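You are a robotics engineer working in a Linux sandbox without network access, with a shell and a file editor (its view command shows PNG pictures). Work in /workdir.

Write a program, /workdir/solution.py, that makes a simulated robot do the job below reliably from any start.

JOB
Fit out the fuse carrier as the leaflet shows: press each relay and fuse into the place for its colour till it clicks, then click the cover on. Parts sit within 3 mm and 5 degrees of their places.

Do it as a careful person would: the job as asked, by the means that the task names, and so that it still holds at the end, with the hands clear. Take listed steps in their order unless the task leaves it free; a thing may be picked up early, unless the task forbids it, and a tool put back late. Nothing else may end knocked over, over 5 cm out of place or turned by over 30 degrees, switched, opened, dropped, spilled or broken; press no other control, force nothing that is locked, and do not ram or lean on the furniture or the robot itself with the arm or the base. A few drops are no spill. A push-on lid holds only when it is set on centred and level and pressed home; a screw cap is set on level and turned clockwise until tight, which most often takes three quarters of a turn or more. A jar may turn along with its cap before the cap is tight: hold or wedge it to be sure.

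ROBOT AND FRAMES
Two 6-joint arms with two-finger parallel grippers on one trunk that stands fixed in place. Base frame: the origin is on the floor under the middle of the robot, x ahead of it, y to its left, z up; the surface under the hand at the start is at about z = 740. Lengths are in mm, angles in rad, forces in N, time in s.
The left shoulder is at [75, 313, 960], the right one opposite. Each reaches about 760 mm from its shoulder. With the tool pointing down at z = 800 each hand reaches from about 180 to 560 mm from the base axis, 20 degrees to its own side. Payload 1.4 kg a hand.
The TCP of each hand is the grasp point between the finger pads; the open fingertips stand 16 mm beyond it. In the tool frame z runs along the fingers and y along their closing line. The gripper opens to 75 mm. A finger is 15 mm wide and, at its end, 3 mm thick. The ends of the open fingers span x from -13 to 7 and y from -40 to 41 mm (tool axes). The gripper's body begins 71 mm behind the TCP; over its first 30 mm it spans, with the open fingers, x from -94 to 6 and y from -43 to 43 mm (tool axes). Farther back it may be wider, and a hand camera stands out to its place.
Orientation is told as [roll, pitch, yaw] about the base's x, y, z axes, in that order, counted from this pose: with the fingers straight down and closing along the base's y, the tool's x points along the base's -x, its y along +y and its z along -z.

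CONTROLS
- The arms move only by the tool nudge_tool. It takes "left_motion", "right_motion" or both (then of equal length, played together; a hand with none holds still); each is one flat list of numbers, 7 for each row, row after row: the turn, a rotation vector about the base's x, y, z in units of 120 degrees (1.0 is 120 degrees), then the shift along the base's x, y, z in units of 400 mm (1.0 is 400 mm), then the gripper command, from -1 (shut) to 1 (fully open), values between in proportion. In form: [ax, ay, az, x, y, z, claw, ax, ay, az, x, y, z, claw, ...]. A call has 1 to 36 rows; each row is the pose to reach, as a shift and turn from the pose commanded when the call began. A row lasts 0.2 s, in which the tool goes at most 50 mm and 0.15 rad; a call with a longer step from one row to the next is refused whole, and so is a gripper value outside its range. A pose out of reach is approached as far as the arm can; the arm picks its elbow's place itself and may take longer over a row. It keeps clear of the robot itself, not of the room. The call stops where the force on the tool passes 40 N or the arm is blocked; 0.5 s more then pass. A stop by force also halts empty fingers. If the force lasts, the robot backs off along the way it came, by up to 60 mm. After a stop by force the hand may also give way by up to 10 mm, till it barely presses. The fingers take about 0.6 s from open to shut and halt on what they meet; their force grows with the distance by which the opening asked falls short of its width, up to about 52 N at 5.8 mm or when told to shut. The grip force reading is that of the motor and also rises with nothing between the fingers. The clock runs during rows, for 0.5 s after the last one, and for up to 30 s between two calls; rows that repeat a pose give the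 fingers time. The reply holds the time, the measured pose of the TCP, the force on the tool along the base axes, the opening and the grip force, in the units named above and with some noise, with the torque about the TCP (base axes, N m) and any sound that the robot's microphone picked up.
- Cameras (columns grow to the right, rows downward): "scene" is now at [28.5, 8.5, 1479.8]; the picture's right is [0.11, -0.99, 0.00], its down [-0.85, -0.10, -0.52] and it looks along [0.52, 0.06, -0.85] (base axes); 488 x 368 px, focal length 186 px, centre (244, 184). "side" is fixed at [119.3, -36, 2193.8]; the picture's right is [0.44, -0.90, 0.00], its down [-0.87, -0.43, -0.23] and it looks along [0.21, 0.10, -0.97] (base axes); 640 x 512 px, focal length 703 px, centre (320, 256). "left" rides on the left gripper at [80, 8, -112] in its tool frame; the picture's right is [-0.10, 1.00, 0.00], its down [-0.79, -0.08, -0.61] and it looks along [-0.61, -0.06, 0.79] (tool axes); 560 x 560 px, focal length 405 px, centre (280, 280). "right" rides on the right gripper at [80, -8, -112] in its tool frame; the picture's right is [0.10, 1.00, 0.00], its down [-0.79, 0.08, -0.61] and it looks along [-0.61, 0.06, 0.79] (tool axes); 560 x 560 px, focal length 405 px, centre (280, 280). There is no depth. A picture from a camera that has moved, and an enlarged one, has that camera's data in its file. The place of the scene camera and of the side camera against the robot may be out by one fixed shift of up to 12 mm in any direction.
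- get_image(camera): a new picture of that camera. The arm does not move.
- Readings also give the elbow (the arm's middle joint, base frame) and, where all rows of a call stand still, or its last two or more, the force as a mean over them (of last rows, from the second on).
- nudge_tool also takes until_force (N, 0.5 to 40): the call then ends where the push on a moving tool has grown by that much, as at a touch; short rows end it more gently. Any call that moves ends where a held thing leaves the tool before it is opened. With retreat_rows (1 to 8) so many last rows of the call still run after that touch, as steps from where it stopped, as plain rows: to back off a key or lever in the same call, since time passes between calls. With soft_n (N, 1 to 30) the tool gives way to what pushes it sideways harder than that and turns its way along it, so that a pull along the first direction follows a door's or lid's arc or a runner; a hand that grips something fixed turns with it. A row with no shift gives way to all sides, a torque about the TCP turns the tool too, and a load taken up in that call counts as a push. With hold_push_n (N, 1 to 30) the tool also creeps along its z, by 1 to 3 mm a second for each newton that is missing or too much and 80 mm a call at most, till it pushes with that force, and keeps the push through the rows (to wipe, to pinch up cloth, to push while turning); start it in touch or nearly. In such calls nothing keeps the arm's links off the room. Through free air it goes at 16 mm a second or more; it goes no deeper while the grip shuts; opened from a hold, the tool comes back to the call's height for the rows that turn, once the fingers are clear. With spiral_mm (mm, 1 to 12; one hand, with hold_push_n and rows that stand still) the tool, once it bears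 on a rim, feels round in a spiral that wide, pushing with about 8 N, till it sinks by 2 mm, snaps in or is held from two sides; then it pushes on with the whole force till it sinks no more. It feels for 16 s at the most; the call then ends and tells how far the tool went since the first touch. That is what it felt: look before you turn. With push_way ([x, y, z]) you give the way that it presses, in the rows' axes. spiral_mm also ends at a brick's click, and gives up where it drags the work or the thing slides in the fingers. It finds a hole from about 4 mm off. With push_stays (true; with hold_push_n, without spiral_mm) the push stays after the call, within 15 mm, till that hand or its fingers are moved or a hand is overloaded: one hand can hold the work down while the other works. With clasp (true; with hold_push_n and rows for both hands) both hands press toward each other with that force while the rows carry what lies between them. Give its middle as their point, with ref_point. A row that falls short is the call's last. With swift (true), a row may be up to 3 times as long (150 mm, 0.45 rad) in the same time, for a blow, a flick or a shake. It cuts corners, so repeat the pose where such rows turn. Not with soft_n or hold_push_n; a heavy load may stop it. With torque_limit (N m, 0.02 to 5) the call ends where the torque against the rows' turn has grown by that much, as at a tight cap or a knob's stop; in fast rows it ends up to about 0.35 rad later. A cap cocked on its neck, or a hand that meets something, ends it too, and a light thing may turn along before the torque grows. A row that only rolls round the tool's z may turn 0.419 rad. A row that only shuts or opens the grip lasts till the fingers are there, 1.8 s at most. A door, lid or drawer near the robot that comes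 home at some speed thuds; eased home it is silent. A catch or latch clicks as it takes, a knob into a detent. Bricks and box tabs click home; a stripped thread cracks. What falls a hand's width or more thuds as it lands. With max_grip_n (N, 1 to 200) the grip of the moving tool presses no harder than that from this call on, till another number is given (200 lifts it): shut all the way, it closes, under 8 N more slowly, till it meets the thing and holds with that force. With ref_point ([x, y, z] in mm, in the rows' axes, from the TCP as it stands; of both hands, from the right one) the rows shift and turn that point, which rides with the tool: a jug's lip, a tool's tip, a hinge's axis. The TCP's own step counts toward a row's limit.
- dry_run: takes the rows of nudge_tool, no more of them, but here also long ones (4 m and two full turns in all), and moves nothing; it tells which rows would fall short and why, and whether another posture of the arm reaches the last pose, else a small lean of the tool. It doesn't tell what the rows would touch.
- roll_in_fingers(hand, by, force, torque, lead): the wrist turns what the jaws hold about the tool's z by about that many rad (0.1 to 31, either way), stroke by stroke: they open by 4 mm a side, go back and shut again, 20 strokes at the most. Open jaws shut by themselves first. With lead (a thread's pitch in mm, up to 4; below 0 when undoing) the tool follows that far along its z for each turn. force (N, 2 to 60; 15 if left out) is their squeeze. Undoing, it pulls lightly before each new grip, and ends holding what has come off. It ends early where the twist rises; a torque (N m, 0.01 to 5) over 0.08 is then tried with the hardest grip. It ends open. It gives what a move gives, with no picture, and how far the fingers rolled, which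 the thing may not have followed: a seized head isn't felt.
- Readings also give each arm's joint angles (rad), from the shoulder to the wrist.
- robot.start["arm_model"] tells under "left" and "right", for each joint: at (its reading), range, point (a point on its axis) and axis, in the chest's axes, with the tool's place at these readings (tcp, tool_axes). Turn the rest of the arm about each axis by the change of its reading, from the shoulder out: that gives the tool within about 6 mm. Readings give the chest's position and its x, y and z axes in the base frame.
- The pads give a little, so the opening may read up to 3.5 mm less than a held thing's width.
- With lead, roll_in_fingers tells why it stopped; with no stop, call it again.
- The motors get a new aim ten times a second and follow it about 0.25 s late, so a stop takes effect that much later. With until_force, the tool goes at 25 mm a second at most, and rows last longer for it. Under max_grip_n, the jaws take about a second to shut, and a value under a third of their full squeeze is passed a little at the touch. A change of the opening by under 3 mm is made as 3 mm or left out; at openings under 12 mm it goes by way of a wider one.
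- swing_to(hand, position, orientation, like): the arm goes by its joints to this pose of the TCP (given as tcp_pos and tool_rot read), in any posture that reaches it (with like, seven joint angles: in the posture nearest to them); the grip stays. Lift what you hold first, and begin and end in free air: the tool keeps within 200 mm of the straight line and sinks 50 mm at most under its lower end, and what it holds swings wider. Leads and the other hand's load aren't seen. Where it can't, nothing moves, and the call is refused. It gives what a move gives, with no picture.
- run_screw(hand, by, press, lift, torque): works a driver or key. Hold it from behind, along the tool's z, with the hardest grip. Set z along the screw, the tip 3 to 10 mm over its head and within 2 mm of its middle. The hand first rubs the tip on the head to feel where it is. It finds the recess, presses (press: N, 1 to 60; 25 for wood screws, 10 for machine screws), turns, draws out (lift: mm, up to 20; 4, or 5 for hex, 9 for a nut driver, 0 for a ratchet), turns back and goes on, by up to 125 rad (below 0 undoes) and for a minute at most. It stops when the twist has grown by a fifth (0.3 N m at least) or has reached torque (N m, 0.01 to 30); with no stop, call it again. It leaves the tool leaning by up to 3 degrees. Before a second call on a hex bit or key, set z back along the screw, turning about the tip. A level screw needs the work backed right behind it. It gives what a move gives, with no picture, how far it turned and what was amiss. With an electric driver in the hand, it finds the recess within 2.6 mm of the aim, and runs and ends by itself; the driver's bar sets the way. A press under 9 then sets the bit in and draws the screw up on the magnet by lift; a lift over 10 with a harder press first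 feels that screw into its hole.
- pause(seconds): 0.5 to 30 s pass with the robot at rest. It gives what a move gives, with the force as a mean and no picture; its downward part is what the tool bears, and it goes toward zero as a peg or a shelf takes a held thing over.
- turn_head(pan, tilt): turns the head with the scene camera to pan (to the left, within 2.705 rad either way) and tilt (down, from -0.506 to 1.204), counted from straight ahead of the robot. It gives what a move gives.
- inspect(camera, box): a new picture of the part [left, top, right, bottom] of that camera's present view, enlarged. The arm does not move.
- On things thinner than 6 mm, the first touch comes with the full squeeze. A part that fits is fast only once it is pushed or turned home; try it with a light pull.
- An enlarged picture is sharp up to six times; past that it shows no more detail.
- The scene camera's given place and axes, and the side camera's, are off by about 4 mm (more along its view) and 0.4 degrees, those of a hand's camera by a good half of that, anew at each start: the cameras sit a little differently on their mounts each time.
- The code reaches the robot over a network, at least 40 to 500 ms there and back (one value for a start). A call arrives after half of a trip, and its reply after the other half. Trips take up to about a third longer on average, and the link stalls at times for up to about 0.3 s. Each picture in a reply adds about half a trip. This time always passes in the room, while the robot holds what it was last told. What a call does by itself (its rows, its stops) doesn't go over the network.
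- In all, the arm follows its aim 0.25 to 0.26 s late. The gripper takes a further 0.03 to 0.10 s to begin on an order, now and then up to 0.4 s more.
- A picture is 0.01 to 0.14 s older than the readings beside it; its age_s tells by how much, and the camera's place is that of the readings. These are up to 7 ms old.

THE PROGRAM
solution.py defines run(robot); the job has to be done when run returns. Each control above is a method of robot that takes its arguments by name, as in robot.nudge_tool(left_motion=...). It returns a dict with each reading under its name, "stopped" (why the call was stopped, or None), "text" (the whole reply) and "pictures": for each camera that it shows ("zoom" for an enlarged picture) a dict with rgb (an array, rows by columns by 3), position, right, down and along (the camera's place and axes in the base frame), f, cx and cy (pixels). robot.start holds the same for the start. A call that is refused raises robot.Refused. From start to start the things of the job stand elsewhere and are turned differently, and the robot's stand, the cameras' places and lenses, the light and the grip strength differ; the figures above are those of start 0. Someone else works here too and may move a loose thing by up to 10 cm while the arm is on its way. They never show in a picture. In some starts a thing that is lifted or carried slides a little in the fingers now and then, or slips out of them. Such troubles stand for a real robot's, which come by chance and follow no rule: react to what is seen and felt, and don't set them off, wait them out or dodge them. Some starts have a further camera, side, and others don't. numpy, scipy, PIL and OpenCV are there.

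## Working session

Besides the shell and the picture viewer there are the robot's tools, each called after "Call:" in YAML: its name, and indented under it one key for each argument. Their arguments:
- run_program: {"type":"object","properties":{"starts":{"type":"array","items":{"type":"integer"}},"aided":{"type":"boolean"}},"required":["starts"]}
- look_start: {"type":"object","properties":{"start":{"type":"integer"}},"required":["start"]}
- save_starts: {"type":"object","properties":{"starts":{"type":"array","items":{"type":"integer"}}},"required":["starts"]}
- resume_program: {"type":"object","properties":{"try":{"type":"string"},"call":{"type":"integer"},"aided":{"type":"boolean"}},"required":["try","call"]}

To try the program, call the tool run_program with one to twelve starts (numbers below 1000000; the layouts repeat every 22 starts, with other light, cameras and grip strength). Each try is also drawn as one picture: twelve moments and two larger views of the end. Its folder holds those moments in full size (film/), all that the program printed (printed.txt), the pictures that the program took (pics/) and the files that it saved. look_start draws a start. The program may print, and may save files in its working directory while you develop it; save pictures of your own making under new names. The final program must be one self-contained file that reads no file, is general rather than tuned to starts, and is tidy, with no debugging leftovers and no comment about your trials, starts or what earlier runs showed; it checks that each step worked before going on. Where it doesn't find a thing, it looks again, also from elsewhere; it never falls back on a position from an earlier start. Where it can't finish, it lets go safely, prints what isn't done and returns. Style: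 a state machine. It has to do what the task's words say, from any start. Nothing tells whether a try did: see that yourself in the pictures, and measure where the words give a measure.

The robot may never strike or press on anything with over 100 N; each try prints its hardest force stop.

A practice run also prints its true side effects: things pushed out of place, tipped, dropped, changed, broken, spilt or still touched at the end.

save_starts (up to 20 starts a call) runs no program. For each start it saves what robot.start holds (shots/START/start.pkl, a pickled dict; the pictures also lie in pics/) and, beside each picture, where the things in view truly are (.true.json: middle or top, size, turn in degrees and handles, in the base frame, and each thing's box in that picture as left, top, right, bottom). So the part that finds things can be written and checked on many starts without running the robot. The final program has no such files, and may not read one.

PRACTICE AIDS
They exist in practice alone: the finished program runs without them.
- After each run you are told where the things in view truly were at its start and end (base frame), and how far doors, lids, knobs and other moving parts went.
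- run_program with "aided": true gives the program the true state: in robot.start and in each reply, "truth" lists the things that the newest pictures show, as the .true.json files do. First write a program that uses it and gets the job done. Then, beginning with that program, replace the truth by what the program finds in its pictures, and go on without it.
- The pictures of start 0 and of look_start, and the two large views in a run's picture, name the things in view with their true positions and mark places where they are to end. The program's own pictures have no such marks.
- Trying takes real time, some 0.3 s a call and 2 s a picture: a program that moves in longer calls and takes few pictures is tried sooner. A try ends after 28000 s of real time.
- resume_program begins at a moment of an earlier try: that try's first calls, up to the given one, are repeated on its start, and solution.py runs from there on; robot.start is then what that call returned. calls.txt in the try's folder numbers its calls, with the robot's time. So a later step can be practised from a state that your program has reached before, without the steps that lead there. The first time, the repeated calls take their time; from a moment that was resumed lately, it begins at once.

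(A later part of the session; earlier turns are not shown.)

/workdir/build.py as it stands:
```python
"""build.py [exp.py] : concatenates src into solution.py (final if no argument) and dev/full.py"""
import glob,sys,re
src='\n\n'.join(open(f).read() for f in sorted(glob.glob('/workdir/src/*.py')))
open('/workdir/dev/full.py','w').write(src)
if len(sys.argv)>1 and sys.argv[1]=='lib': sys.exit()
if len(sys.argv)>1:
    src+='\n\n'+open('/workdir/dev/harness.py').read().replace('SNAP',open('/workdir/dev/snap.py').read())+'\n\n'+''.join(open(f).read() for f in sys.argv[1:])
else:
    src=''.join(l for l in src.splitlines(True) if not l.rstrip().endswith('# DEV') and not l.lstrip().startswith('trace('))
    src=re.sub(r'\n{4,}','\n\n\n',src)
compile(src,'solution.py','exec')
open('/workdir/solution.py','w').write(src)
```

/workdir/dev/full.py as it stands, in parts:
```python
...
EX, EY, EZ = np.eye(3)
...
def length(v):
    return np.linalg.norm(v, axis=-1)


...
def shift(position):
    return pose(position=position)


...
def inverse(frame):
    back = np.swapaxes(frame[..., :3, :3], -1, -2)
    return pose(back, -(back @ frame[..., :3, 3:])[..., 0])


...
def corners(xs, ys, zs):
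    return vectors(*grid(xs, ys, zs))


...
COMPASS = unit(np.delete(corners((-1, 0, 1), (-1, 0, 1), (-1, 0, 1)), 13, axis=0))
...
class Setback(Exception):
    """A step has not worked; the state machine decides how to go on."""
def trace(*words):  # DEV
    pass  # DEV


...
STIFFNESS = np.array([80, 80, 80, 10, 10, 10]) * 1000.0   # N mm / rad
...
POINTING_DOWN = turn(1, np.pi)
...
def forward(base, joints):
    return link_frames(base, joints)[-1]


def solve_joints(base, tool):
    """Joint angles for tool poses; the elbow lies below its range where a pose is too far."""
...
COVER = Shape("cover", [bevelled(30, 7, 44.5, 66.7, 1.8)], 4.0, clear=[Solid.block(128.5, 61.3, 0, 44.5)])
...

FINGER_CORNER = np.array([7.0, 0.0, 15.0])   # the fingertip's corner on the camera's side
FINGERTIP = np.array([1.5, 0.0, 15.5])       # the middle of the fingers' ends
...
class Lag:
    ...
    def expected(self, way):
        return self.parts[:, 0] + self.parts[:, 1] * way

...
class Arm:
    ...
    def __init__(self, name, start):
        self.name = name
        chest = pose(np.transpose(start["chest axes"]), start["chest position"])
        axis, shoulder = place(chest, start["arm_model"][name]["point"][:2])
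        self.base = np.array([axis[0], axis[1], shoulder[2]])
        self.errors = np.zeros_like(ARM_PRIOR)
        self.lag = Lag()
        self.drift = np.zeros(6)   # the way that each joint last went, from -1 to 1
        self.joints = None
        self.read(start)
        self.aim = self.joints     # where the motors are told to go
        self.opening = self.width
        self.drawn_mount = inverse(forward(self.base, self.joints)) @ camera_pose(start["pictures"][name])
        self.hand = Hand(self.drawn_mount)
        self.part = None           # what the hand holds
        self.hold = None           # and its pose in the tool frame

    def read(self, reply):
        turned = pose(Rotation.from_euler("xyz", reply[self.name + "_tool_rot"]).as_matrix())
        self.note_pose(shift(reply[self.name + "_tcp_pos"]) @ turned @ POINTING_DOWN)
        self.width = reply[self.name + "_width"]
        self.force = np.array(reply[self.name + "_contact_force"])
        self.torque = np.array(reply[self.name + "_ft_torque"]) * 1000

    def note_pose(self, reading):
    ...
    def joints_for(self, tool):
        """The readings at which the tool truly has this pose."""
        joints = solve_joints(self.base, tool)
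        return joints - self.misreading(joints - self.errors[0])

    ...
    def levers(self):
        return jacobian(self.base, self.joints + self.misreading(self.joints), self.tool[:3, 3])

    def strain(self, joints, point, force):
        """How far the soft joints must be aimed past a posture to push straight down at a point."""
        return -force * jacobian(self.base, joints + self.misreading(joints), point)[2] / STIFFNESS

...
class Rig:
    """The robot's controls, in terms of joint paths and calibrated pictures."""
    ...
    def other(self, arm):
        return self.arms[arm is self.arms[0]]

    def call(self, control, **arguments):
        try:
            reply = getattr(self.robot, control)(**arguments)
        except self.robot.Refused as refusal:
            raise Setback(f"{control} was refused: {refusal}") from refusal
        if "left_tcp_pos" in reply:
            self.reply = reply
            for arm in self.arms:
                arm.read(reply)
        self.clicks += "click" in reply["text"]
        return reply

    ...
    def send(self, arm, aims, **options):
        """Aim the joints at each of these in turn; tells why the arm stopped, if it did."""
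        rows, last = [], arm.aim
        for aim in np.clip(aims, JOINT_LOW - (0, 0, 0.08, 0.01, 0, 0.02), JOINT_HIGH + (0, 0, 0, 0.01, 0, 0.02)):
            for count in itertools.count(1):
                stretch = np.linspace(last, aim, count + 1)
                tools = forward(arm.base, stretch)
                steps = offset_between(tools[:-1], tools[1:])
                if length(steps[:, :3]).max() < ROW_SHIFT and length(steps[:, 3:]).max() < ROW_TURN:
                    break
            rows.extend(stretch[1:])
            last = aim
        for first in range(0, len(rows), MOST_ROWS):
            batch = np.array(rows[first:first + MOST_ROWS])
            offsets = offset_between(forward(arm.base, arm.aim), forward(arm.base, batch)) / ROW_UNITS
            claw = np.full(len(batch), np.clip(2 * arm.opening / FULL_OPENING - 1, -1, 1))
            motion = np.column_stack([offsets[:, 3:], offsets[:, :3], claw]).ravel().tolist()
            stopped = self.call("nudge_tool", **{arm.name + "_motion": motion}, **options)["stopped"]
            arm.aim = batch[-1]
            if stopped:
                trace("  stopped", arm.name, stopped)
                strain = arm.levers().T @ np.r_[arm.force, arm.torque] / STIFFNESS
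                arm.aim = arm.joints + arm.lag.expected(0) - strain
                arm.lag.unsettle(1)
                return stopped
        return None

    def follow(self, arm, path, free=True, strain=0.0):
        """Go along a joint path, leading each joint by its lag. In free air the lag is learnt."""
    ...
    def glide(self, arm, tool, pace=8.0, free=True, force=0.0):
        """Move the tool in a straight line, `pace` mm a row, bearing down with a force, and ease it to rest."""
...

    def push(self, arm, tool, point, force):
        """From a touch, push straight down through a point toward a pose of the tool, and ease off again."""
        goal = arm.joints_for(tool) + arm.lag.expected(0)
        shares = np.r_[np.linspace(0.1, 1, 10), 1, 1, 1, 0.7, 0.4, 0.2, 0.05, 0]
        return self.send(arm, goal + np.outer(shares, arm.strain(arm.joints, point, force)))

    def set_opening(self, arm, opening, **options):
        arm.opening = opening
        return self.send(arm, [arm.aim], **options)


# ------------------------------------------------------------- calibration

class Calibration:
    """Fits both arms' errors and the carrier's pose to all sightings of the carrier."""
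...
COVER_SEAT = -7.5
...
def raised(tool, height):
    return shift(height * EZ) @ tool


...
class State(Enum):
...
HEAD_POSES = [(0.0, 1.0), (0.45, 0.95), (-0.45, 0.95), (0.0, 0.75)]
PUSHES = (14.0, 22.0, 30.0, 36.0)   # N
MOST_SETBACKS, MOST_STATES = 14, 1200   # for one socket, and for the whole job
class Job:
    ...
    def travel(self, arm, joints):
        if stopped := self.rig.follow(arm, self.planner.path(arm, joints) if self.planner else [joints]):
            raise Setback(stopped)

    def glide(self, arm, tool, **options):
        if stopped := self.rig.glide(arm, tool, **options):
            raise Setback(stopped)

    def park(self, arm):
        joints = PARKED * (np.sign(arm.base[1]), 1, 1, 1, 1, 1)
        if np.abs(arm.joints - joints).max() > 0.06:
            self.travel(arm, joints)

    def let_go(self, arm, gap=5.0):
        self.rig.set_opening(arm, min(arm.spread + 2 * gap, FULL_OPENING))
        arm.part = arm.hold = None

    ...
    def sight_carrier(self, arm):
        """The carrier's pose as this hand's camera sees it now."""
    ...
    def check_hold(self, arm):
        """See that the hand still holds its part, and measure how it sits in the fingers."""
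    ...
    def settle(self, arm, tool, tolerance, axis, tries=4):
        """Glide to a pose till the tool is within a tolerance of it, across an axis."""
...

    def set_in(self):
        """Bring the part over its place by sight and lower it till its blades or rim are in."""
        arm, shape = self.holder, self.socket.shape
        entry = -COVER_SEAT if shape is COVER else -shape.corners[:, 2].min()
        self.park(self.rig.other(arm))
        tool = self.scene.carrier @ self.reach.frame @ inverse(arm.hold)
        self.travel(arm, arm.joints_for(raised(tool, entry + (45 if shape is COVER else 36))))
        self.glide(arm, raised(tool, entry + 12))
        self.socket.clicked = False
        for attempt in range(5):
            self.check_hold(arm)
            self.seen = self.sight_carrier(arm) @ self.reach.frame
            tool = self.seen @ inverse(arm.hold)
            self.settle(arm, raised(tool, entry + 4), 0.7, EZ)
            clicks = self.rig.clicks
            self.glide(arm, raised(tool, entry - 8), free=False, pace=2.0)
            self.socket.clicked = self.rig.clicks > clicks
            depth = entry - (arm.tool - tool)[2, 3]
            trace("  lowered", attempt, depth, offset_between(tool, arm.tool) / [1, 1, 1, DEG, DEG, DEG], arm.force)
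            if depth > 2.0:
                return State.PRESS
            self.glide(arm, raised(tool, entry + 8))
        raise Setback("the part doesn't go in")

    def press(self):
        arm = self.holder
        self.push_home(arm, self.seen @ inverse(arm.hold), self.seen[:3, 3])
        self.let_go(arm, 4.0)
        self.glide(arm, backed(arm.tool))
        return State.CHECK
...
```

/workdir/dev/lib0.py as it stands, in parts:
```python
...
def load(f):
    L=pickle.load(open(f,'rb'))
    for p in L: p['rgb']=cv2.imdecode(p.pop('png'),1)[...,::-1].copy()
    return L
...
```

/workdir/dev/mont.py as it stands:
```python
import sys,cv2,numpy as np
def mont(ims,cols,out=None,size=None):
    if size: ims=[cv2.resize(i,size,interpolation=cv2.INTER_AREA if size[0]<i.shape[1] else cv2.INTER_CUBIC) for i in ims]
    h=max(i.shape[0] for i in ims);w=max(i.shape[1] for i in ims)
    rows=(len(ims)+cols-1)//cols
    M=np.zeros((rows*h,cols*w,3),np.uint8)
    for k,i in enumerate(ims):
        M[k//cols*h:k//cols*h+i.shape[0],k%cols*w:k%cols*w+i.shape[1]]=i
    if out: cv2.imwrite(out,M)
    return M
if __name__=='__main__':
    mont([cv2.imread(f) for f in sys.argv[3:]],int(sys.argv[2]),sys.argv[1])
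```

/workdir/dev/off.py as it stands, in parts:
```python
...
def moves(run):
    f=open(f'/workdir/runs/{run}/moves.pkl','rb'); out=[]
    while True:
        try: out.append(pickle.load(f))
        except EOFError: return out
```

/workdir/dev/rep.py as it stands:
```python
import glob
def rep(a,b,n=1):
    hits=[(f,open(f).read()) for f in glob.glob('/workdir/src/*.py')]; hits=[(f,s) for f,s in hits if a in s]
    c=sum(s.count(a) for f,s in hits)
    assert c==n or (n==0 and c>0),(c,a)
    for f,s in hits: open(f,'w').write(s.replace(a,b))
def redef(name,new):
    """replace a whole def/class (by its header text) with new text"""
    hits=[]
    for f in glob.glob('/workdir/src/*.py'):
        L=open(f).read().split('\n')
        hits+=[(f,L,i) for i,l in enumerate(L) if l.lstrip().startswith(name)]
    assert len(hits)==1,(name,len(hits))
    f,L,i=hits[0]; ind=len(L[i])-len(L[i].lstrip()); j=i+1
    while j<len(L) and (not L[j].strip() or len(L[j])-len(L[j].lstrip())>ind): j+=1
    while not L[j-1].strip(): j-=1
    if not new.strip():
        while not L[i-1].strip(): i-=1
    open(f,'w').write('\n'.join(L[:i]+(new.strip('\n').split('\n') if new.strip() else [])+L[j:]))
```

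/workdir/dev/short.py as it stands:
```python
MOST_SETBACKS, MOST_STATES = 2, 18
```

```bash
cd /workdir && ls runs | tail -2; cat runs/017*/log.txt | head -12; cp runs/017*/z.png v/m1.png; cd dev; python3 -c "
from off import *
for m in moves('016_start0'):
    if m['goal'] is not None and m['call']>89 and m['arm']=='left' and m['call']<124:
        print(m['call'],'move',(1000*(m['goal']-m['q0'])).round().astype(int),'err',(1000*(m['q1']-m['goal'])).round(1),'lag',(1000*(m['aims'][-1]-m['q1'])).round(1), 'fr',(1000*m['parts'][:,1]).round().astype(int))
"
```

```text
016_start0
017_start0
c0 v0 193s [([479.0, 229.0, 800.0], 104.0, 1)]
c0 v0 194s t: 397.1
left_tcp_pos: [478.4, 225.4, 828.7]
left_tool_rot: [-0.039, -0.339, -1.248]
left_contact_force: [-0.7, 1.1, 5.0]
left_mean force: [0.41, -0.27, 4.66]
left_ft_torque: [0.03, 0.08, -0.01]
left_width: 22.8
left_gripper_force: 52.2
left_joint angles: [0.14, 0.66, 0.0, 1.538, 0.824, 1.251, -1.094]
left_elbow: [240.0, 275.1, 1168.9]
right_tcp_pos: [134.9, -486.0, 1022.3]
101 move [-2136  1180   -58 -2069    62 -1259] err [ 0.  -7.2  7.1  7.6  6.1 -0.9] lag [ -5.1  21.1 -14.1 -10.6   2.   -5.9] fr [ 4 11  7  4  6  7]
104 move [ 11  69 -54 -86 -31 -15] err [-2.5  2.5  1.3  2.8  2.1 -1.3] lag [  5.1  17.7 -15.1 -11.9  -8.5  -4.7] fr [ 4 12  8  5  4  7]
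105 move [ 2 -2 -1 -3 -2  1] err [-1.   0.4 -0.1 -9.3  0.7  1.3] lag [  6.   -6.5 -14.6  -2.1  -9.1   7.1] fr [ 5 12  8  6  5  7]
106 move [ 1  0  0  9 -1 -1] err [-0.1  1.9 -0.7 -8.9 -0.7 -1.3] lag [ 4.6 -0.4 -4.8 11.8 -5.9 -3.6] fr [ 5 12  8  5  5  6]
108 move [   3   59 -103   49   -3    2] err [ 0.4  3.1 -4.8  4.5 -3.1  3.7] lag [ 5.2 14.8 -9.8  6.3 -5.6  3.5] fr [ 5 12  8  9  5  6]
109 move [ 0 -3  5 -4  3 -4] err [-2.3  1.6 -2.3 -1.1  2.1 -0.4] lag [ 1.1 -8.9  5.7 -6.2  0.9 -5.1] fr [ 5 12  8  8  5  5]
115 move [ 793 -375 -202 1748 -333 2385] err [ 3.6  3.2 10.  -6.8 -1.9  4.7] lag [ 1.7 12.5 -4.5 -0.1 -5.4 -0.1] fr [ 5 12  9  8  4  5]
116 move [ -4  28  39 -73   2  -5] err [-1.1 -0.1 -3.8  3.4 -2.3 -1.6] lag [-6.7 13.   1.3 -5.3  5.4 -7.9] fr [ 5 12  9  7  4  5]
119 move [  3  11  25 -36   2   4] err [  2.1   4.3 -11.4   7.    0.7  -0.7] lag [ -0.3   8.7  11.5 -11.7   4.5   1. ] fr [ 4 12  9  8  5  4]
120 move [-2 -4 11 -7 -1  1] err [-4.2  0.7  2.8 -6.9 -3.2  1.1] lag [ -2.8 -13.3   2.1  -1.1   0.2  -2.3] fr [ 4 12  9  8  5  4]
121 move [ 4 -1 -3  7  3 -1] err [ 1.   2.  -6.9  8.1 -2.2 -2.7] lag [-0.2 -9.8 -6.9  1.4  7.  -5.1] fr [ 3 12  9  8  5  4]
122 move [-1 -2  7 -8  2  3] err [-3.1  0.7 -4.5  3.4  3.2  0.8] lag [ -1.  -13.9   9.1  -9.7   2.6  -0.1] fr [ 2 12  7  5  5  4]
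123 move [  3  19  24 -42  -3  -1] err [-0.7 -8.7 -4.4  9.6 -1.3 -4.2] lag [  1.   19.5  10.  -16.8  -4.1  -2.4] fr [ 2 12  7  5  5  4]
```

View /workdir/v/m1.png

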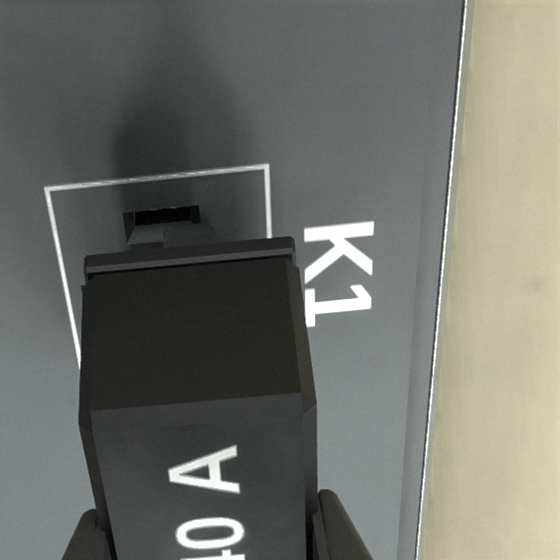

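```bash
cd /workdir ; cat > dev/x5.py <<'E'
def run(robot):
    s0 = _pk.load(open('/workdir/shots/0/start.pkl', 'rb'))
    class R:
        start = s0; Refused = robot.Refused
        def __getattr__(s, k): return getattr(robot, k)
    rig = Rig(R()); arm = rig.arms[0]
    trace(robot.start['text'][:900])
    for a in rig.arms: a.read(robot.start); a.aim = a.joints
    arm.opening = 0
    trace('q', arm.joints, 'strain', 1000 * arm.levers().T @ np.r_[arm.force, arm.torque] / STIFFNESS)
    def wiggle(n=2):
        c = arm.aim.copy(); L = []
        for k in range(2 * n):
            d = (1 - 2 * (k % 2)) * np.array([1, -1, -1, 1, 1, 1]) * .03
            rig.send(arm, np.linspace(arm.aim, c + d, 5)[1:]); L.append(1000 * (arm.aim - arm.joints))
            trace('lag', L[-1], 'strain', 1000 * arm.levers().T @ np.r_[arm.force, arm.torque] / STIFFNESS)
        trace('mean', np.mean(L, 0))
    wiggle()
    t = raised(forward(arm.base, arm.joints), 20)
    r = rig.call('swing_to', hand='left', position=t[:3, 3].tolist(), orientation=Rotation.from_matrix((t @ inverse(POINTING_DOWN))[:3, :3]).as_euler('xyz').tolist())
    arm.aim = solve_joints(arm.base, t); trace('after swing', 1000 * (arm.aim - arm.joints))
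    wiggle()
E
python3 build.py dev/x5.py
```

```text
(no output)
```

Call:
resume_program:
  try: "014_start0"
  call: 114
  aided: true

```text
start 0: the program ran to its end; ended at 257 s after 9 calls; force stops 0; side effects: none; picture: runs/018_start0/film.png
truly, at the start (base frame, mm): blade fuse middle [445.0, 295.0, 751.0], turned 104.0 degrees; blade fuse middle [477.0, 526.0, 744.0], turned 159.0 degrees; blade fuse middle [332.0, 5.0, 744.0], turned 164.0 degrees; blade fuse middle [349.0, 92.0, 744.0], turned -167.0 degrees; blade fuse middle [269.0, 159.0, 744.0], turned -129.0 degrees; blade fuse middle [545.0, 375.0, 744.0], turned -118.0 degrees; blade fuse middle [594.0, 163.0, 744.0], turned 179.0 degrees; blade fuse middle [502.0, 310.0, 750.0], turned 17.0 degrees; relay middle [464.0, -360.0, 752.0], turned 56.0 degrees; relay middle [549.0, -68.0, 752.0], turned 77.0 degrees; relay middle [381.0, -81.0, 752.0], turned -24.0 degrees; relay middle [617.0, 99.0, 752.0], turned 123.0 degrees; fuse cover middle [733.0, -187.0, 773.0], turned 15.0 degrees; fuse rack middle [380.0, 396.0, 750.0], turned -76.0 degrees; relay rack middle [487.0, -164.0, 750.0], turned -76.0 degrees
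truly, at the end (base frame, mm): blade fuse middle [445.0, 295.0, 751.0], turned 104.0 degrees; blade fuse middle [477.0, 526.0, 744.0], turned 159.0 degrees; blade fuse middle [332.0, 5.0, 744.0], turned 164.0 degrees; blade fuse middle [349.0, 92.0, 744.0], turned -167.0 degrees; blade fuse middle [269.0, 159.0, 744.0], turned -129.0 degrees; blade fuse middle [545.0, 375.0, 744.0], turned -118.0 degrees; blade fuse middle [594.0, 163.0, 744.0], turned 179.0 degrees; blade fuse middle [502.0, 310.0, 750.0], turned 17.0 degrees; relay middle [464.0, -360.0, 752.0], turned 56.0 degrees; relay middle [549.0, -68.0, 752.0], turned 77.0 degrees; relay middle [512.0, 81.0, 799.0], turned 134.0 degrees; relay middle [617.0, 99.0, 752.0], turned 123.0 degrees; fuse cover middle [733.0, -187.0, 773.0], turned 15.0 degrees; relay rack middle [487.0, -164.0, 750.0], turned -76.0 degrees; leaflet middle [775.0, 202.0, 873.0], turned -64.0 degrees; fuse rack middle [380.0, 396.0, 750.0], turned -76.0 degrees
```

```bash
cd /workdir && cat runs/018*/log.txt
```

```text
c0 v0 108s t: 243.7
left_tcp_pos: [492.2, 144.1, 876.7]
left_tool_rot: [0.003, -0.408, -0.903]
left_contact_force: [1.2, -0.2, -0.8]
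left_ft_torque: [-0.01, -0.02, 0.06]
left_width: 0.0
left_gripper_force: 40.0
left_joint angles: [0.316, 0.595, 0.0, 1.466, 0.733, 1.353, -0.548]
left_elbow: [220.1, 248.0, 1179.0]
right_tcp_pos: [135.9, -487.7, 1021.4]
right_tool_rot: [0.003, -0.248, -1.199]
right_contact_force: [0.4, -1.2, 0.8]
right_ft_torque: [0.03, -0.01, 0.02]
right_width: 40.0
right_gripper_force: 0.0
right_joint angles: [-1.189, -0.309, 0.0, 1.906, 1.299, 1.571, 0.009]
right_elbow: [37.9, -244.0, 1211.9]
left joints allow a turn about the tool's z of: [1.396, -2.618]
chest position: [0.0, 0.1, 960.0]
chest axes: [[1.0, 0.0, 0.0], [0.0, 1.0, 0.0], [0.0, 0.0, 1.0]]
head pan, tilt: [0.0, 0.998]
stopped in row 17 (left hand): the held thing left the tool; the commanded pose is now the measured one
c0 v0 108s q [-0.32 0.59 1.46 0.73 -0.22 0.55] strain [ 2.01 2.86 -1.9 -27.31 6.41 -1.55]
c1 v0 109s lag [ 4.91 -11.18 -8.38 2.95 5.02 0.45] strain [ 4.28 0.84 4.37 28.3 12.13 -0.12]
c2 v0 109s lag [-6.88 8.99 1.87 -0.99 -1.49 -3.25] strain [ 1.74 1.69 7.61 47.53 7.99 -5.82]
c3 v0 110s lag [ 2.25 -17.09 -6.02 4.97 5.55 -0.5 ] strain [ 1.76 7.47 6.83 19.26 5.8 0.64]
c4 v0 111s lag [-3.1 10.82 2.35 1.72 -9.88 -0.41] strain [ 3.81 0.77 0.36 1.05 12.48 2.46]
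c4 v0 111s mean [-0.7 -2.11 -2.54 2.16 -0.2 -0.93]
c5 v0 111s after swing [ -3.28 -17.18 -12.01 3.64 1.46 -1.73]
c6 v0 112s lag [ 3.08 -19.35 2.15 -4.82 5.91 0.67] strain [ -3.08 0.46 -2.42 -20.13 -6.09 1.88]
c7 v0 112s lag [-2.78 15.76 2.25 -6.33 -6.67 -3.68] strain [ 0.34 -1.81 -0.1 6.56 4.4 0.8 ]
c8 v0 113s lag [ 3.24 -16.08 -5.31 3.01 5.86 -1.15] strain [ -4.7 2.3 -1.57 -22.67 -16.6 -0.66]
c9 v0 114s lag [-5.12 9.09 4.84 -3.19 -0.64 -3.48] strain [ -5.25 3.04 4.56 21.03 -10.99 -2.86]
c9 v0 114s mean [-0.4 -2.64 0.98 -2.83 1.11 -1.91]
```

```bash
cd /workdir && python3 - <<'E'
import sys; sys.path.insert(0,'dev')
from rep import *
rep('''                strain = arm.levers().T @ np.r_[arm.force, arm.torque] / STIFFNESS
                arm.aim = arm.joints + arm.lag.expected(0) - strain
''','''                arm.aim, arm.adrift = arm.joints, True
''')
rep('''        self.opening = self.width
''','''        self.adrift = False        # after a stop that is only roughly known
        self.opening = self.width
''')
rep('''        self.force = np.array(reply[self.name + "_contact_force"])
        self.torque = np.array(reply[self.name + "_ft_torque"]) * 1000
''','''        self.force = np.array(reply[self.name + "_contact_force"])  # DEV
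        self.torque = np.array(reply[self.name + "_ft_torque"]) * 1000  # DEV
''')
rep('''self.clicks += "click" in reply["text"]''','''self.clicks += any(sound in reply["text"] for sound in ("click", "snap"))''')
redef('def push(self','''    def push(self, arm, tool, point, force):
        """From a touch, push straight down through a point toward a pose of the tool, and ease off again."""
        rising = np.linspace(0, 1, int(force / 4) + 3)
        shares = np.r_[rising[1:], 1, 1, rising[:0:-2], 0]
        path = np.tile(arm.joints_for(tool), (len(shares), 1))
        return self.follow(arm, path, False, np.outer(shares, arm.strain(arm.joints, point, force)))

    def anchor(self, arm):
        """In free air, tell the arm its aim outright, so that shifts count from a known pose again."""
        tool = forward(arm.base, arm.aim)
        turned = Rotation.from_matrix((tool @ inverse(POINTING_DOWN))[:3, :3])
        arm.adrift = False
        self.call("swing_to", hand=arm.name, position=tool[:3, 3].tolist(), orientation=turned.as_euler("xyz").tolist())
''')
rep('''            self.travel(arm, joints)

    def let_go''','''            self.travel(arm, joints)
        if arm.adrift:
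            self.rig.anchor(arm)

    def let_go''')
rep("FINGER_CORNER = np.array([7.0, 0.0, 15.0])","FINGER_CORNER = np.array([7.0, 0.0, 13.2])")
rep("PUSHES = (14.0, 22.0, 30.0, 36.0)   # N","PUSHES = (18.0, 28.0, 36.0)   # N")
redef('def set_in(self','''    def set_in(self):
        """Bring the part over its place by sight and lower it till its blades or rim are in."""
        arm, shape = self.holder, self.socket.shape
        entry = -COVER_SEAT if shape is COVER else -shape.corners[:, 2].min()
        self.park(self.rig.other(arm))
        tool = self.scene.carrier @ self.reach.frame @ inverse(arm.hold)
        self.travel(arm, arm.joints_for(raised(tool, entry + (45 if shape is COVER else 36))))
        self.glide(arm, raised(tool, entry + 10))
        lead = np.zeros(3)
        for probe in np.vstack([np.zeros((3, 3)), 1.5 * COMPASS[[0, 1, 3, 4]]]):
            self.check_hold(arm)
            self.seen = self.sight_carrier(arm) @ self.reach.frame @ shift(probe)
            tool = self.seen @ inverse(arm.hold)
            self.settle(arm, raised(tool, entry + 4), 1.0, EZ, 3)
            clicks = self.rig.clicks
            self.glide(arm, raised(shift(lead) @ tool, entry - 2.5), free=False, pace=1.5)
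            miss = (arm.tool @ arm.hold - self.seen)[:3, 3]
            trace("  landed", entry - miss[2], miss, arm.force)
            if length(miss[:2]) < 2.5 and miss[2] > entry - 2.5:
                self.rig.push(arm, raised(tool, entry - 4.5), self.seen[:3, 3], 5.0)
                miss = (arm.tool @ arm.hold - self.seen)[:3, 3]
                trace("  borne", entry - miss[2], miss, arm.force)
            self.socket.clicked = self.rig.clicks > clicks
            if self.socket.clicked or miss[2] < entry - 2.5:
                return State.PRESS
            lead -= 0.5 * miss * (1, 1, 0)
            self.glide(arm, raised(tool, entry + 8))
        raise Setback("the part doesn't go in")
''')
E
grep -n "COMPASS =" src/*.py; echo "MOST_SETBACKS, MOST_STATES = 4, 75" > dev/short.py && python3 build.py dev/short.py
```

```text
src/a_geometry.py:108:COMPASS = unit(np.delete(corners((-1, 0, 1), (-1, 0, 1), (-1, 0, 1)), 13, axis=0))
```

```bash
cd /workdir && python3 - <<'E'
import sys; sys.path.insert(0,'dev')
from rep import *
rep("np.vstack([np.zeros((3, 3)), 1.5 * COMPASS[[0, 1, 3, 4]]])","PROBES")
rep("PUSHES = (18.0, 28.0, 36.0)   # N\n","PROBES = np.vstack([np.zeros((3, 3)), corners((-1.2, 1.2), (-1.2, 1.2), 0)])   # where a part is set down, in turn\nPUSHES = (18.0, 28.0, 36.0)   # N\n")
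E
python3 build.py dev/short.py
```

```text
(no output)
```

Call:
run_program:
  starts: [1,2]
  aided: true

```text
start 1: the program ran to its end; ended at 844 s after 460 calls; force stops 1, the hardest at 40 N; side effects: none; picture: runs/019_start1/film.png
truly, at the start (base frame, mm): blade fuse middle [392.0, 106.0, 744.0], turned 13.0 degrees; blade fuse middle [228.0, 147.0, 744.0], turned 1.0 degrees; blade fuse middle [622.0, 140.0, 744.0], turned 83.0 degrees; blade fuse middle [493.0, 127.0, 749.0], turned 94.0 degrees; blade fuse middle [604.0, 347.0, 744.0], turned 148.0 degrees; blade fuse middle [582.0, 221.0, 744.0], turned 167.0 degrees; blade fuse middle [378.0, 378.0, 744.0], turned 175.0 degrees; blade fuse middle [382.0, 29.0, 744.0], turned 162.0 degrees; relay middle [636.0, -53.0, 752.0], turned 152.0 degrees; relay middle [321.0, -326.0, 752.0], turned 86.0 degrees; relay middle [288.0, -185.0, 752.0], turned -61.0 degrees; relay middle [418.0, -341.0, 752.0], turned 54.0 degrees; fuse cover middle [652.0, -286.0, 773.0], turned -1.0 degrees; fuse rack middle [472.0, 235.0, 750.0], turned -86.0 degrees; relay rack middle [476.0, -337.0, 750.0], turned -86.0 degrees
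truly, at the end (base frame, mm): blade fuse middle [483.0, 63.0, 785.0], turned 94.0 degrees; blade fuse middle [485.0, 35.0, 785.0], turned 94.0 degrees; blade fuse middle [622.0, 140.0, 744.0], turned 83.0 degrees; blade fuse middle [493.0, 127.0, 749.0], turned 94.0 degrees; blade fuse middle [604.0, 347.0, 744.0], turned 148.0 degrees; blade fuse middle [582.0, 221.0, 744.0], turned 167.0 degrees; blade fuse middle [378.0, 378.0, 744.0], turned 175.0 degrees; blade fuse middle [382.0, 29.0, 744.0], turned 162.0 degrees; relay middle [545.0, -59.0, 789.0], turned 94.0 degrees; relay middle [541.0, -3.0, 789.0], turned 93.0 degrees; relay middle [537.0, 53.0, 789.0], turned 94.0 degrees; relay middle [548.0, -115.0, 789.0], turned 94.0 degrees; fuse cover middle [652.0, -286.0, 773.0], turned -1.0 degrees; fuse rack middle [472.0, 235.0, 750.0], turned -86.0 degrees; leaflet middle [787.0, 103.0, 873.0], turned -81.0 degrees; relay rack middle [476.0, -337.0, 750.0], turned -86.0 degrees
Not done: F3, F4, F5, F6, F7, F8, cover

start 2: the program ran to its end; ended at 736 s after 462 calls; force stops 0; side effects: none; picture: runs/019_start2/film.png
truly, at the start (base frame, mm): blade fuse middle [557.0, 598.0, 744.0], turned -22.0 degrees; blade fuse middle [229.0, 336.0, 744.0], turned -147.0 degrees; blade fuse middle [569.0, 384.0, 744.0], turned -17.0 degrees; blade fuse middle [341.0, 358.0, 744.0], turned 71.0 degrees; blade fuse middle [589.0, 296.0, 744.0], turned 93.0 degrees; blade fuse middle [569.0, 491.0, 744.0], turned -158.0 degrees; blade fuse middle [415.0, 335.0, 750.0], turned 85.0 degrees; blade fuse middle [290.0, 169.0, 744.0], turned 12.0 degrees; relay middle [255.0, -121.0, 752.0], turned 146.0 degrees; relay middle [557.0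, -70.0, 752.0], turned -85.0 degrees; relay middle [346.0, 112.0, 752.0], turned -92.0 degrees; relay middle [598.0, 161.0, 752.0], turned 155.0 degrees; fuse cover middle [702.0, -185.0, 773.0], turned -179.0 degrees; fuse rack middle [424.0, 459.0, 750.0], turned -85.0 degrees; relay rack middle [444.0, -111.0, 750.0], turned -85.0 degrees
truly, at the end (base frame, mm): blade fuse middle [557.0, 598.0, 744.0], turned -22.0 degrees; blade fuse middle [229.0, 336.0, 744.0], turned -147.0 degrees; blade fuse middle [569.0, 384.0, 744.0], turned -17.0 degrees; blade fuse middle [341.0, 358.0, 744.0], turned 71.0 degrees; blade fuse middle [589.0, 296.0, 744.0], turned 93.0 degrees; blade fuse middle [439.0, 288.0, 785.0], turned -85.0 degrees; blade fuse middle [415.0, 335.0, 750.0], turned 85.0 degrees; blade fuse middle [442.0, 260.0, 785.0], turned -85.0 degrees; relay middle [504.0, 168.0, 789.0], turned 97.0 degrees; relay middle [499.0, 223.0, 789.0], turned -85.0 degrees; relay middle [493.0, 279.0, 789.0], turned 95.0 degrees; relay middle [509.0, 112.0, 789.0], turned 96.0 degrees; fuse cover middle [702.0, -185.0, 773.0], turned -179.0 degrees; fuse rack middle [424.0, 459.0, 750.0], turned -85.0 degrees; leaflet middle [778.0, 273.0, 873.0], turned -77.0 degrees; relay rack middle [444.0, -111.0, 750.0], turned -85.0 degrees
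Not done: F2, F3, F4, F5, F6, F7, F8, cover
```

```bash
cd /workdir; ls runs | tail -2; dev/lg 019_start1 70 | grep -v settle
```

```text
019_start1
019_start2
c73 v29 105s tips [ 6.86 0.52 16.34] [ 7.09 0.04 14.68]
c74 v29 107s calibrated [517.54 -23.05 782.37] [(array([ 1.9 , -0.08,  0.1 ,  2.06, -0.85,  0.16]), array([-0.91,  0.29,  0.03])), (array([ 0.81, -0.69, -0.02, -1.35,  0.57,  2.68]), array([-0.17,  1.26, -2.53]))]
c75 v30 108s STATE READ_LEAFLET None t=184
c76 v31 109s leaflet 0.97 0.65 ['black', 'yellow', 'black', 'blue', 'green', 'yellow', 'red', 'orange', 'blue', 'green', 'orange', 'yellow']
c76 v31 109s STATE CHOOSE None t=184
c89 v33 120s STATE APPROACH K1 t=184
c89 v33 120s   reach right black [ 286.25 -182.82 754.37] 42.00 [97.5]
c91 v34 125s   seen 0.71 0.95 1.00 [-2.47 -0.11 -0.34 2.08 -4.44 0.24] -1.78
c91 v34 125s STATE GRASP K1 t=203
c93 v34 126s   at grasp [-1.01 -1.11 -0.04 0.2 -0.06 0.05] [0.8 0.1 0.1]
c95 v34 129s STATE DECIDE K1 t=212
c96 v35 130s   hold right 29.00 0.74 0.95 0.83 [-0.84 0.09 -0.43 -0.01 1.89 0.1 ]
c96 v35 130s   held [0] [95.46] [0.97] [ 0.11 -1.74 15.11] inf
c96 v35 130s   handover 1.50 [0.75 0.76 0.94]
c96 v35 130s STATE HAND_OVER K1 t=212
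c99 v36 140s   hold right 29.00 0.78 0.94 0.83 [-0.14 0.07 0.29 -0.1 0.49 -0.17]
c100 v37 140s   taker sees 0.83 0.91 0.58 [ 1.48 -4.83 2.56 0.7 -0.8 -0.66]
c104 v38 145s   taker sees 0.91 0.95 0.41 [-0.52 -1.38 1.09 0.76 0.41 0.33]
c111 v38 154s STATE DECIDE K1 t=246
c112 v39 155s   hold left 23.00 0.83 0.99 0.84 [-0.97 -0.39 1.01 -0.25 -0.34 0.22]
c112 v39 155s   held [1] [-29.6] [0.86] [ 0.53 -0.47 15.15] 0.83
c112 v39 155s STATE SET_IN K1 t=246
c115 v40 160s   hold left 23.00 0.83 0.93 0.88 [ 0.95 -0.01 -1.23 0.22 0.16 0.08]
c118 v41 165s   landed 1.43 [-0.69 -0.47 9.67] [ 0.7 -0.5 0.7]
c119 v41 166s   borne 4.81 [-0.69 -1.1 6.29] [1.5 1.2 3.8]
c119 v41 166s STATE PRESS K1 t=262
c120 v41 169s   TEXT heard: snap
c120 v41 169s   push 18.00 1 [ 0.02 -0.04 0.38 0.02 0.05 0.02] [ 0.1 -0.7 0.6]
c122 v41 171s STATE CHECK K1 t=269
c124 v43 172s   sits K1 True 0.86 0.00 0.83 [-0.01 0.11 -0.04 -0.09 -0.24 0.25]
c124 v43 172s STATE CHOOSE K1 t=269
c138 v45 182s STATE APPROACH K2 t=276
c138 v45 182s   reach right yellow [ 334.78 -320.22 754.37] 42.00 [-82.5]
c140 v46 185s   seen 0.75 0.80 1.00 [-2.39 0.02 -1.84 -0.92 1.27 -0.97] -2.28
c140 v46 185s STATE GRASP K2 t=287
c143 v46 188s   at grasp [ 2.93 -0.87 -0.36 -0.01 -0.22 -0.12] [ 0.5 0.3 -0.3]
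c145 v46 190s STATE DECIDE K2 t=298
c146 v47 191s   hold right 29.20 0.78 0.75 0.89 [-0.31 0.24 -0.77 0.14 -0.44 0.76]
c146 v47 191s   held [0] [-82.28] [0.98] [-0.03 -2.15 15.24] inf
c146 v47 191s STATE PUT_DOWN K2 t=298
c146 v47 191s   put down 0.56 1.22
c149 v47 199s   laid [-0.04 0.09 -0.34 -0.07 0.09 -0.1 ] [370.77 -66.41 754.37]
c151 v47 201s STATE APPROACH K2 t=311
c151 v47 201s   reach right yellow [362. -54. 754.37] 42.00 [90.]
c153 v48 204s   seen 0.84 1.00 1.00 [-0.7 1.37 -1.33 0.45 0.02 0.45] -1.43
c153 v48 204s STATE GRASP K2 t=318
c155 v48 206s   at grasp [ 0.92 0.14 1.03 -0.15 0.1 -0.01] [ 0.2 -0.3 0.8]
c157 v48 209s STATE DECIDE K2 t=327
c158 v49 210s   hold right 29.00 0.84 0.99 0.84 [-0.85 0.3 -0.65 -0.15 0.09 -0.22]
c158 v49 210s   held [0] [89.84] [0.85] [ 0.25 -0.64 13.12] inf
c158 v49 210s   handover 1.97 [1.23 1.28 1.37]
c158 v49 210s STATE HAND_OVER K2 t=327
c161 v50 220s   hold right 29.00 0.81 0.97 0.84 [ 0. 0.04 0.01 -0.26 -0.02 -0.08]
c162 v51 221s   taker sees 0.83 0.96 0.52 [ 2.14 -2.39 5.1 -0.47 0.72 0.71]
c166 v52 226s   taker sees 0.90 0.97 0.46 [-0.36 -1.11 1.32 -0.21 0.05 -0.06]
c173 v52 237s STATE DECIDE K2 t=358
c174 v53 237s   hold left 23.00 0.83 0.92 0.92 [ 0.57 -0.4 -0.94 0.03 1.55 0.06]
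c174 v53 237s   held [1] [-39.26] [0.9] [-3.81 -0.41 14.69] 1.00
c174 v53 237s STATE SET_IN K2 t=358
c177 v54 245s   hold left 23.00 0.88 0.91 0.92 [-0.08 0.08 0.24 -0.24 -0.91 0.03]
c182 v55 251s   landed 1.69 [ 0.24 -0.1 9.41] [ 0. 0.6 -0.4]
c183 v55 254s   borne 5.73 [-0.7 0.48 5.37] [-4.2 0.9 -1.8]
c183 v55 254s STATE PRESS K2 t=377
c184 v55 257s   TEXT heard: snap
c184 v55 257s   push 18.00 1 [-0.97 0.1 -0.52 0.02 0.17 -0.18] [ 0.2 -0.7 0.3]
c186 v55 259s STATE CHECK K2 t=384
c188 v57 260s   sits K2 True 0.93 1.00 0.49 [-0.03 -0.15 -0.1 -0.2 0.07 -0.42]
c188 v57 260s STATE CHOOSE K2 t=384
c202 v59 270s STATE APPROACH K3 t=390
c202 v59 270s   reach right black [640.2 -34.1 754.37] 42.00 [-135.]
c204 v60 273s   seen 0.71 0.93 1.00 [-0.04 -1.79 -0.7 -1.55 0.69 -0.8 ] -1.35
c204 v60 273s STATE GRASP K3 t=404
c209 v60 277s   at grasp [ 1.71 -1. 0.81 0.16 -0.28 -0.08] [ 0.3 -1.2 0.9]
c211 v60 280s STATE DECIDE K3 t=418
c212 v61 281s   hold right 29.20 0.87 0.94 0.86 [-2.93 0.16 3.05 -0.01 -2.21 0.48]
c212 v61 281s   held [0] [-133.06] [0.67] [-0.1 -0.19 10.35] inf
c212 v61 281s STATE PUT_DOWN K3 t=418
c212 v61 281s   put down 0.63 1.24
c215 v61 287s   laid [ 0.32 1.75 -0.12 0.2 -0.26 0.22] [282.56 43.44 754.37]
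c217 v61 289s STATE APPROACH K3 t=431
c217 v61 289s   reach left black [274. 56. 754.37] 42.00 [97.5]
c220 v62 294s   seen 0.83 0.96 1.00 [-2.42 -4.89 0.62 -0.32 0.82 0.09] 0.40
c220 v62 294s STATE GRASP K3 t=442
c223 v62 297s   at grasp [-0.96 1.04 0.66 0.27 0.16 0.08] [-0.3 1.2 0.2]
c225 v62 299s STATE DECIDE K3 t=452
c226 v63 300s   hold left 29.00 0.82 0.96 0.85 [ 0.89 -0.57 -0.66 0.25 -0. 0.31]
c226 v63 300s   held [0] [97.82] [0.88] [-0.51 -1.09 13.57] inf
c226 v63 300s   handover 2.42 [1.48 1.54 1.66]
c226 v63 300s STATE HAND_OVER K3 t=452
c229 v64 310s   hold left 29.00 0.87 0.93 0.85 [-0.01 -0.04 -0. 0.11 0. 0.1 ]
c230 v65 311s   taker sees 0.88 0.78 0.56 [ 4.22 1.42 3.9 0.59 -0.12 -0.04]
c233 v66 314s   taker sees 0.83 0.84 0.51 [ 0.35 -0.21 -0.02 -0.05 -0.05 -0.06]
c238 v66 322s STATE DECIDE K3 t=480
c239 v67 323s   hold right 23.00 0.81 0.97 0.88 [0.25 0.12 0.25 0.05 0.1 0.21]
c239 v67 323s   held [1] [-37.69] [0.93] [ 1.39 -0.1 13.66] 1.48
c239 v67 323s STATE SET_IN K3 t=480
c242 v68 329s   hold right 23.00 0.82 0.91 0.88 [ 0.01 -0.04 -0.14 0.07 -0.1 0.01]
c247 v69 334s   landed 2.38 [ 0.76 -0.51 8.72] [-0.7 -0.4 1.4]
c248 v69 336s   borne 4.95 [ 0.37 -0.76 6.15] [-1.9 -1.5 1.8]
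c248 v69 336s STATE PRESS K3 t=498
c249 v69 339s   TEXT heard: snap
c249 v69 339s   push 18.00 1 [ 0.45 -0.47 0.34 -0.01 -0.03 -0.02] [-1.7 -0.7 -3. ]
c251 v69 340s STATE CHECK K3 t=506
c253 v71 342s   sits K3 True 0.84 0.00 0.78 [ 0.05 0.07 -0.02 0.22 0.05 0.22]
c253 v71 342s STATE CHOOSE K3 t=506
c267 v73 351s STATE APPROACH K4 t=512
c267 v73 351s   reach right blue [ 267.26 -783.67 767.29] 36.00 [15.]
c269 v74 354s SETBACK the thing isn't where it was
c269 v74 354s STATE RECOVER K4 t=524
c269 v74 354s STATE CHOOSE K4 t=524
c283 v76 365s STATE APPROACH K4 t=529
c283 v76 365s   reach right blue [ 430.69 -337.2 754.37] 42.00 [-105.]
c285 v77 368s   seen 0.73 0.52 1.00 [-0.2 -1.34 -1.2 2.46 3.22 0.62] -2.28
c285 v77 368s STATE GRASP K4 t=543
c287 v77 370s   at grasp [-0.47 -0.3 -0.17 0.32 0.37 0.18] [-0.2 0.4 0.7]
c289 v77 373s STATE DECIDE K4 t=551
c290 v78 373s   hold right 29.20 0.67 0.41 0.88 [ 0.53 0.21 -0.29 0.56 0.26 -0.15]
c290 v78 373s   held [0] [-104.77] [0.9] [-0.2 -1.26 13.39] inf
c290 v78 373s STATE PUT_DOWN K4 t=551
c290 v78 374s   put down 0.57 1.22
c293 v78 382s   laid [ 0.4 -1.15 1.17 -0.06 -0.04 0.09] [285.49 24.05 754.37]
c295 v78 383s STATE APPROACH K4 t=566
c295 v78 383s   reach left blue [274. 34. 754.37] 42.00 [90.]
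c298 v79 389s   seen 0.78 0.94 1.00 [-2.4 -8.18 0.45 0.33 -0.09 0.03] 0.36
c298 v79 389s   reach left blue [271.77 25.71 754.37] 42.00 [90.]
c300 v80 390s   seen 0.80 0.94 1.00 [ 0.45 0.78 0.69 -0.6 0.59 -0.6 ] 0.49
c300 v80 390s STATE GRASP K4 t=580
c306 v80 394s   at grasp [-0.2 -1.83 0.21 -0.4 0.09 -0.03] [-0.2 -0.3 0. ]
c308 v80 396s STATE DECIDE K4 t=595
c309 v81 397s   hold left 29.20 0.83 0.94 0.86 [ 0.98 -0.46 -0.42 -0.14 0.01 0.4 ]
c309 v81 397s   held [0] [89.79] [0.8] [-0.39 -1.25 10.61] inf
c309 v81 398s   handover 2.17 [1.29 1.34 1.48]
c309 v81 398s STATE HAND_OVER K4 t=595
c312 v82 407s   hold left 29.20 0.81 0.92 0.82 [ 0.01 -0.03 -0.04 -0.01 0.02 0.09]
c313 v83 408s   taker sees 0.89 0.96 0.55 [ 1.61 2.24 2.39 0.84 -0.31 0.13]
c317 v84 412s   taker sees 0.91 0.95 0.52 [ 0.14 0.21 0.24 0.15 0. -0.02]
c324 v84 422s STATE DECIDE K4 t=628
c325 v85 423s   hold right 23.00 0.88 0.90 0.88 [ 0.36 0.25 0.14 -0.19 0. 0.15]
c325 v85 423s   held [1] [-37.57] [0.93] [ 1.33 -0.19 13.85] 1.26
c325 v85 423s STATE SET_IN K4 t=628
c328 v86 429s   hold right 23.00 0.84 0.79 0.88 [ 0.11 -0.07 -0.34 0.09 -0.31 -0.08]
c332 v87 434s   landed 0.93 [ 0.89 0.16 10.17] [-1.4 -0.9 0.6]
c333 v87 436s   borne 5.35 [-0.1 -0.41 5.75] [-3.7 -0.1 0. ]
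c333 v87 436s STATE PRESS K4 t=645
c334 v87 439s   TEXT heard: snap
c334 v87 439s   push 18.00 1 [-0.39 -0.16 -0.44 0.22 0.09 -0.05] [-1.5 0.4 3.2]
c336 v87 441s STATE CHECK K4 t=652
c338 v89 442s   sits K4 True 0.88 0.97 0.70 [-0.04 0.06 -0.06 0.35 -0.06 -0.34]
c338 v89 442s STATE CHOOSE K4 t=652
c352 v91 451s STATE APPROACH F1 t=659
c352 v91 451s   reach right green [ 262.28 -806.42 765.37] 41.00 [-37.5]
c354 v92 454s   seen 0.49 0.88 1.00 [-12.44 -15.36 -37.53 -97.78 -6.86 -0.51] -3.39
c354 v92 454s   reach right green [ 249.36 -818.09 748.56] 41.00 [75.]
c356 v93 455s SETBACK the thing isn't where it was
c356 v93 455s STATE RECOVER F1 t=673
c356 v93 455s STATE CHOOSE F1 t=673
c370 v95 465s STATE APPROACH F1 t=677
c370 v95 465s   reach left green [384.97 112.01 746.87] 41.00 [82.5]
c372 v96 469s   seen 0.85 0.94 1.00 [-2.06 -0.5 -1.38 -0.2 0.39 -0.17] -1.46
c372 v96 469s STATE GRASP F1 t=691
c374 v96 471s   at grasp [-0.8 -0.88 -0.02 -0.13 0.25 -0.2 ] [ 0. -0.8 1. ]
c376 v96 473s STATE DECIDE F1 t=700
c377 v97 474s   hold left 27.90 0.91 0.94 0.86 [ 1.38 -0.48 -0.54 -0.04 0.28 -0.01]
c377 v97 474s   held [1] [82.49] [0.48] [ 3.61 -0.48 7.74] inf
c377 v97 474s   handover 1.75 [0.86 0.92 0.98]
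c377 v97 475s STATE HAND_OVER F1 t=700
c380 v98 483s   hold left 27.90 0.91 0.86 0.83 [-0.04 -0. 0.04 -0.06 -0.04 0.04]
c381 v99 483s   taker sees 0.82 0.99 0.45 [ 3.81 2.52 3.91 0.68 -0.01 -0. ]
c385 v100 487s   taker sees 0.85 0.99 0.39 [-1.54 1.25 0.25 0.21 0. 0.16]
c392 v100 496s STATE DECIDE F1 t=733
c393 v101 497s   hold right 7.90 0.88 0.81 0.65 [ 0.03 0.35 0.24 -0.6 -0.05 -0.2 ]
c393 v101 497s   held [0] [-29.99] [0.88] [0.29 1.75 8.97] 0.85
c393 v101 497s STATE SET_IN F1 t=733
c396 v102 500s   hold right 7.90 0.78 0.83 0.67 [ 0.48 -0.08 -1.32 -0.01 -0.78 0.08]
c401 v103 505s   landed 1.89 [-1.81 0.41 10.11] [-1.9 -2.8 1.8]
c402 v103 507s   borne 4.96 [-1.45 0.49 7.04] [ 1.7 -0.1 2.7]
c402 v103 507s STATE PRESS F1 t=749
c403 v103 509s   TEXT heard: snap
c403 v103 509s   push 18.00 1 [-0.76 -0.13 0.24 -0.32 -0.04 0.2 ] [-3.2 -1.1 5.8]
c405 v103 511s STATE CHECK F1 t=756
c407 v105 512s   sits F1 True 0.85 0.99 0.88 [ 0. -0.04 0.07 0. 0.2 -0.25]
c407 v105 512s STATE CHOOSE F1 t=756
c421 v107 521s STATE APPROACH F2 t=763
c421 v107 521s   reach left yellow [219.95 150.77 746.87] 41.00 [112.5]
c423 v108 524s   seen 0.90 1.00 1.00 [-4.5 -1.62 0.57 -0.76 0.43 -0.53] 0.39
c423 v108 524s STATE GRASP F2 t=776
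c428 v108 527s   at grasp [-0.15 1.34 0.5 0.18 0.25 -0.29] [ 0.3 -0.1 0.2]
c430 v108 529s STATE DECIDE F2 t=790
c431 v109 530s   hold left 27.90 0.90 0.99 0.82 [-0.32 -0.47 0.56 0.21 -3.66 0.14]
c431 v109 530s   held [1] [116.41] [0.33] [-0.15 -0.47 9.83] inf
c431 v109 531s   handover 1.49 [0.59 0.59 0.62]
c431 v109 531s STATE HAND_OVER F2 t=790
c434 v110 538s   hold left 27.90 0.88 0.98 0.82 [ 0. -0.01 0.07 0.12 0.3 0.19]
c435 v111 538s   taker sees 0.83 0.98 0.43 [ 3.96 1.88 4.89 -0.41 0.23 -0.06]
c438 v112 541s   taker sees 0.86 0.98 0.40 [-0.99 1.01 0.13 -0.11 -0.01 0.2 ]
c445 v112 551s STATE DECIDE F2 t=820
c446 v113 552s   hold right 7.90 0.87 0.87 0.67 [ 0.09 0.29 -1.06 -0.42 0.31 -0.09]
c446 v113 552s   held [0] [-30.62] [0.93] [0.26 3.99 7.69] 0.61
c446 v113 552s STATE SET_IN F2 t=820
c449 v114 556s   hold right 7.90 0.82 0.85 0.67 [ 0.84 -0.24 -1.2 0.39 0.04 0.12]
c454 v115 561s   landed 1.47 [-0.08 -0.39 10.53] [-1.8 -1.2 1.3]
c455 v115 562s   borne 2.61 [-1.06 0.04 9.39] [-1.6 -1.1 2.3]
c455 v115 562s STATE PRESS F2 t=837
c456 v115 564s   TEXT heard: snap | stops so far: 1, the hardest at 40 N
c456 v115 564s   stopped right stopped in row 7 (right hand): the force on the tool passed its limit at 40 N (the readings are from after the stop); the commanded pose is now the measured one
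c456 v115 564s   push 18.00 1 [-0.67 -0.83 0.42 -0.23 0.16 -0.08] [0.3 0. 1.3]
c457 v115 565s   TEXT stops so far: 1, the hardest at 40 N
c458 v115 566s   TEXT stops so far: 1, the hardest at 40 N
c458 v115 566s STATE CHECK F2 t=842
c460 v117 567s   sits F2 True 0.88 0.99 0.72 [ 0.07 0.01 0.08 0.36 -0.28 -0.28]
```

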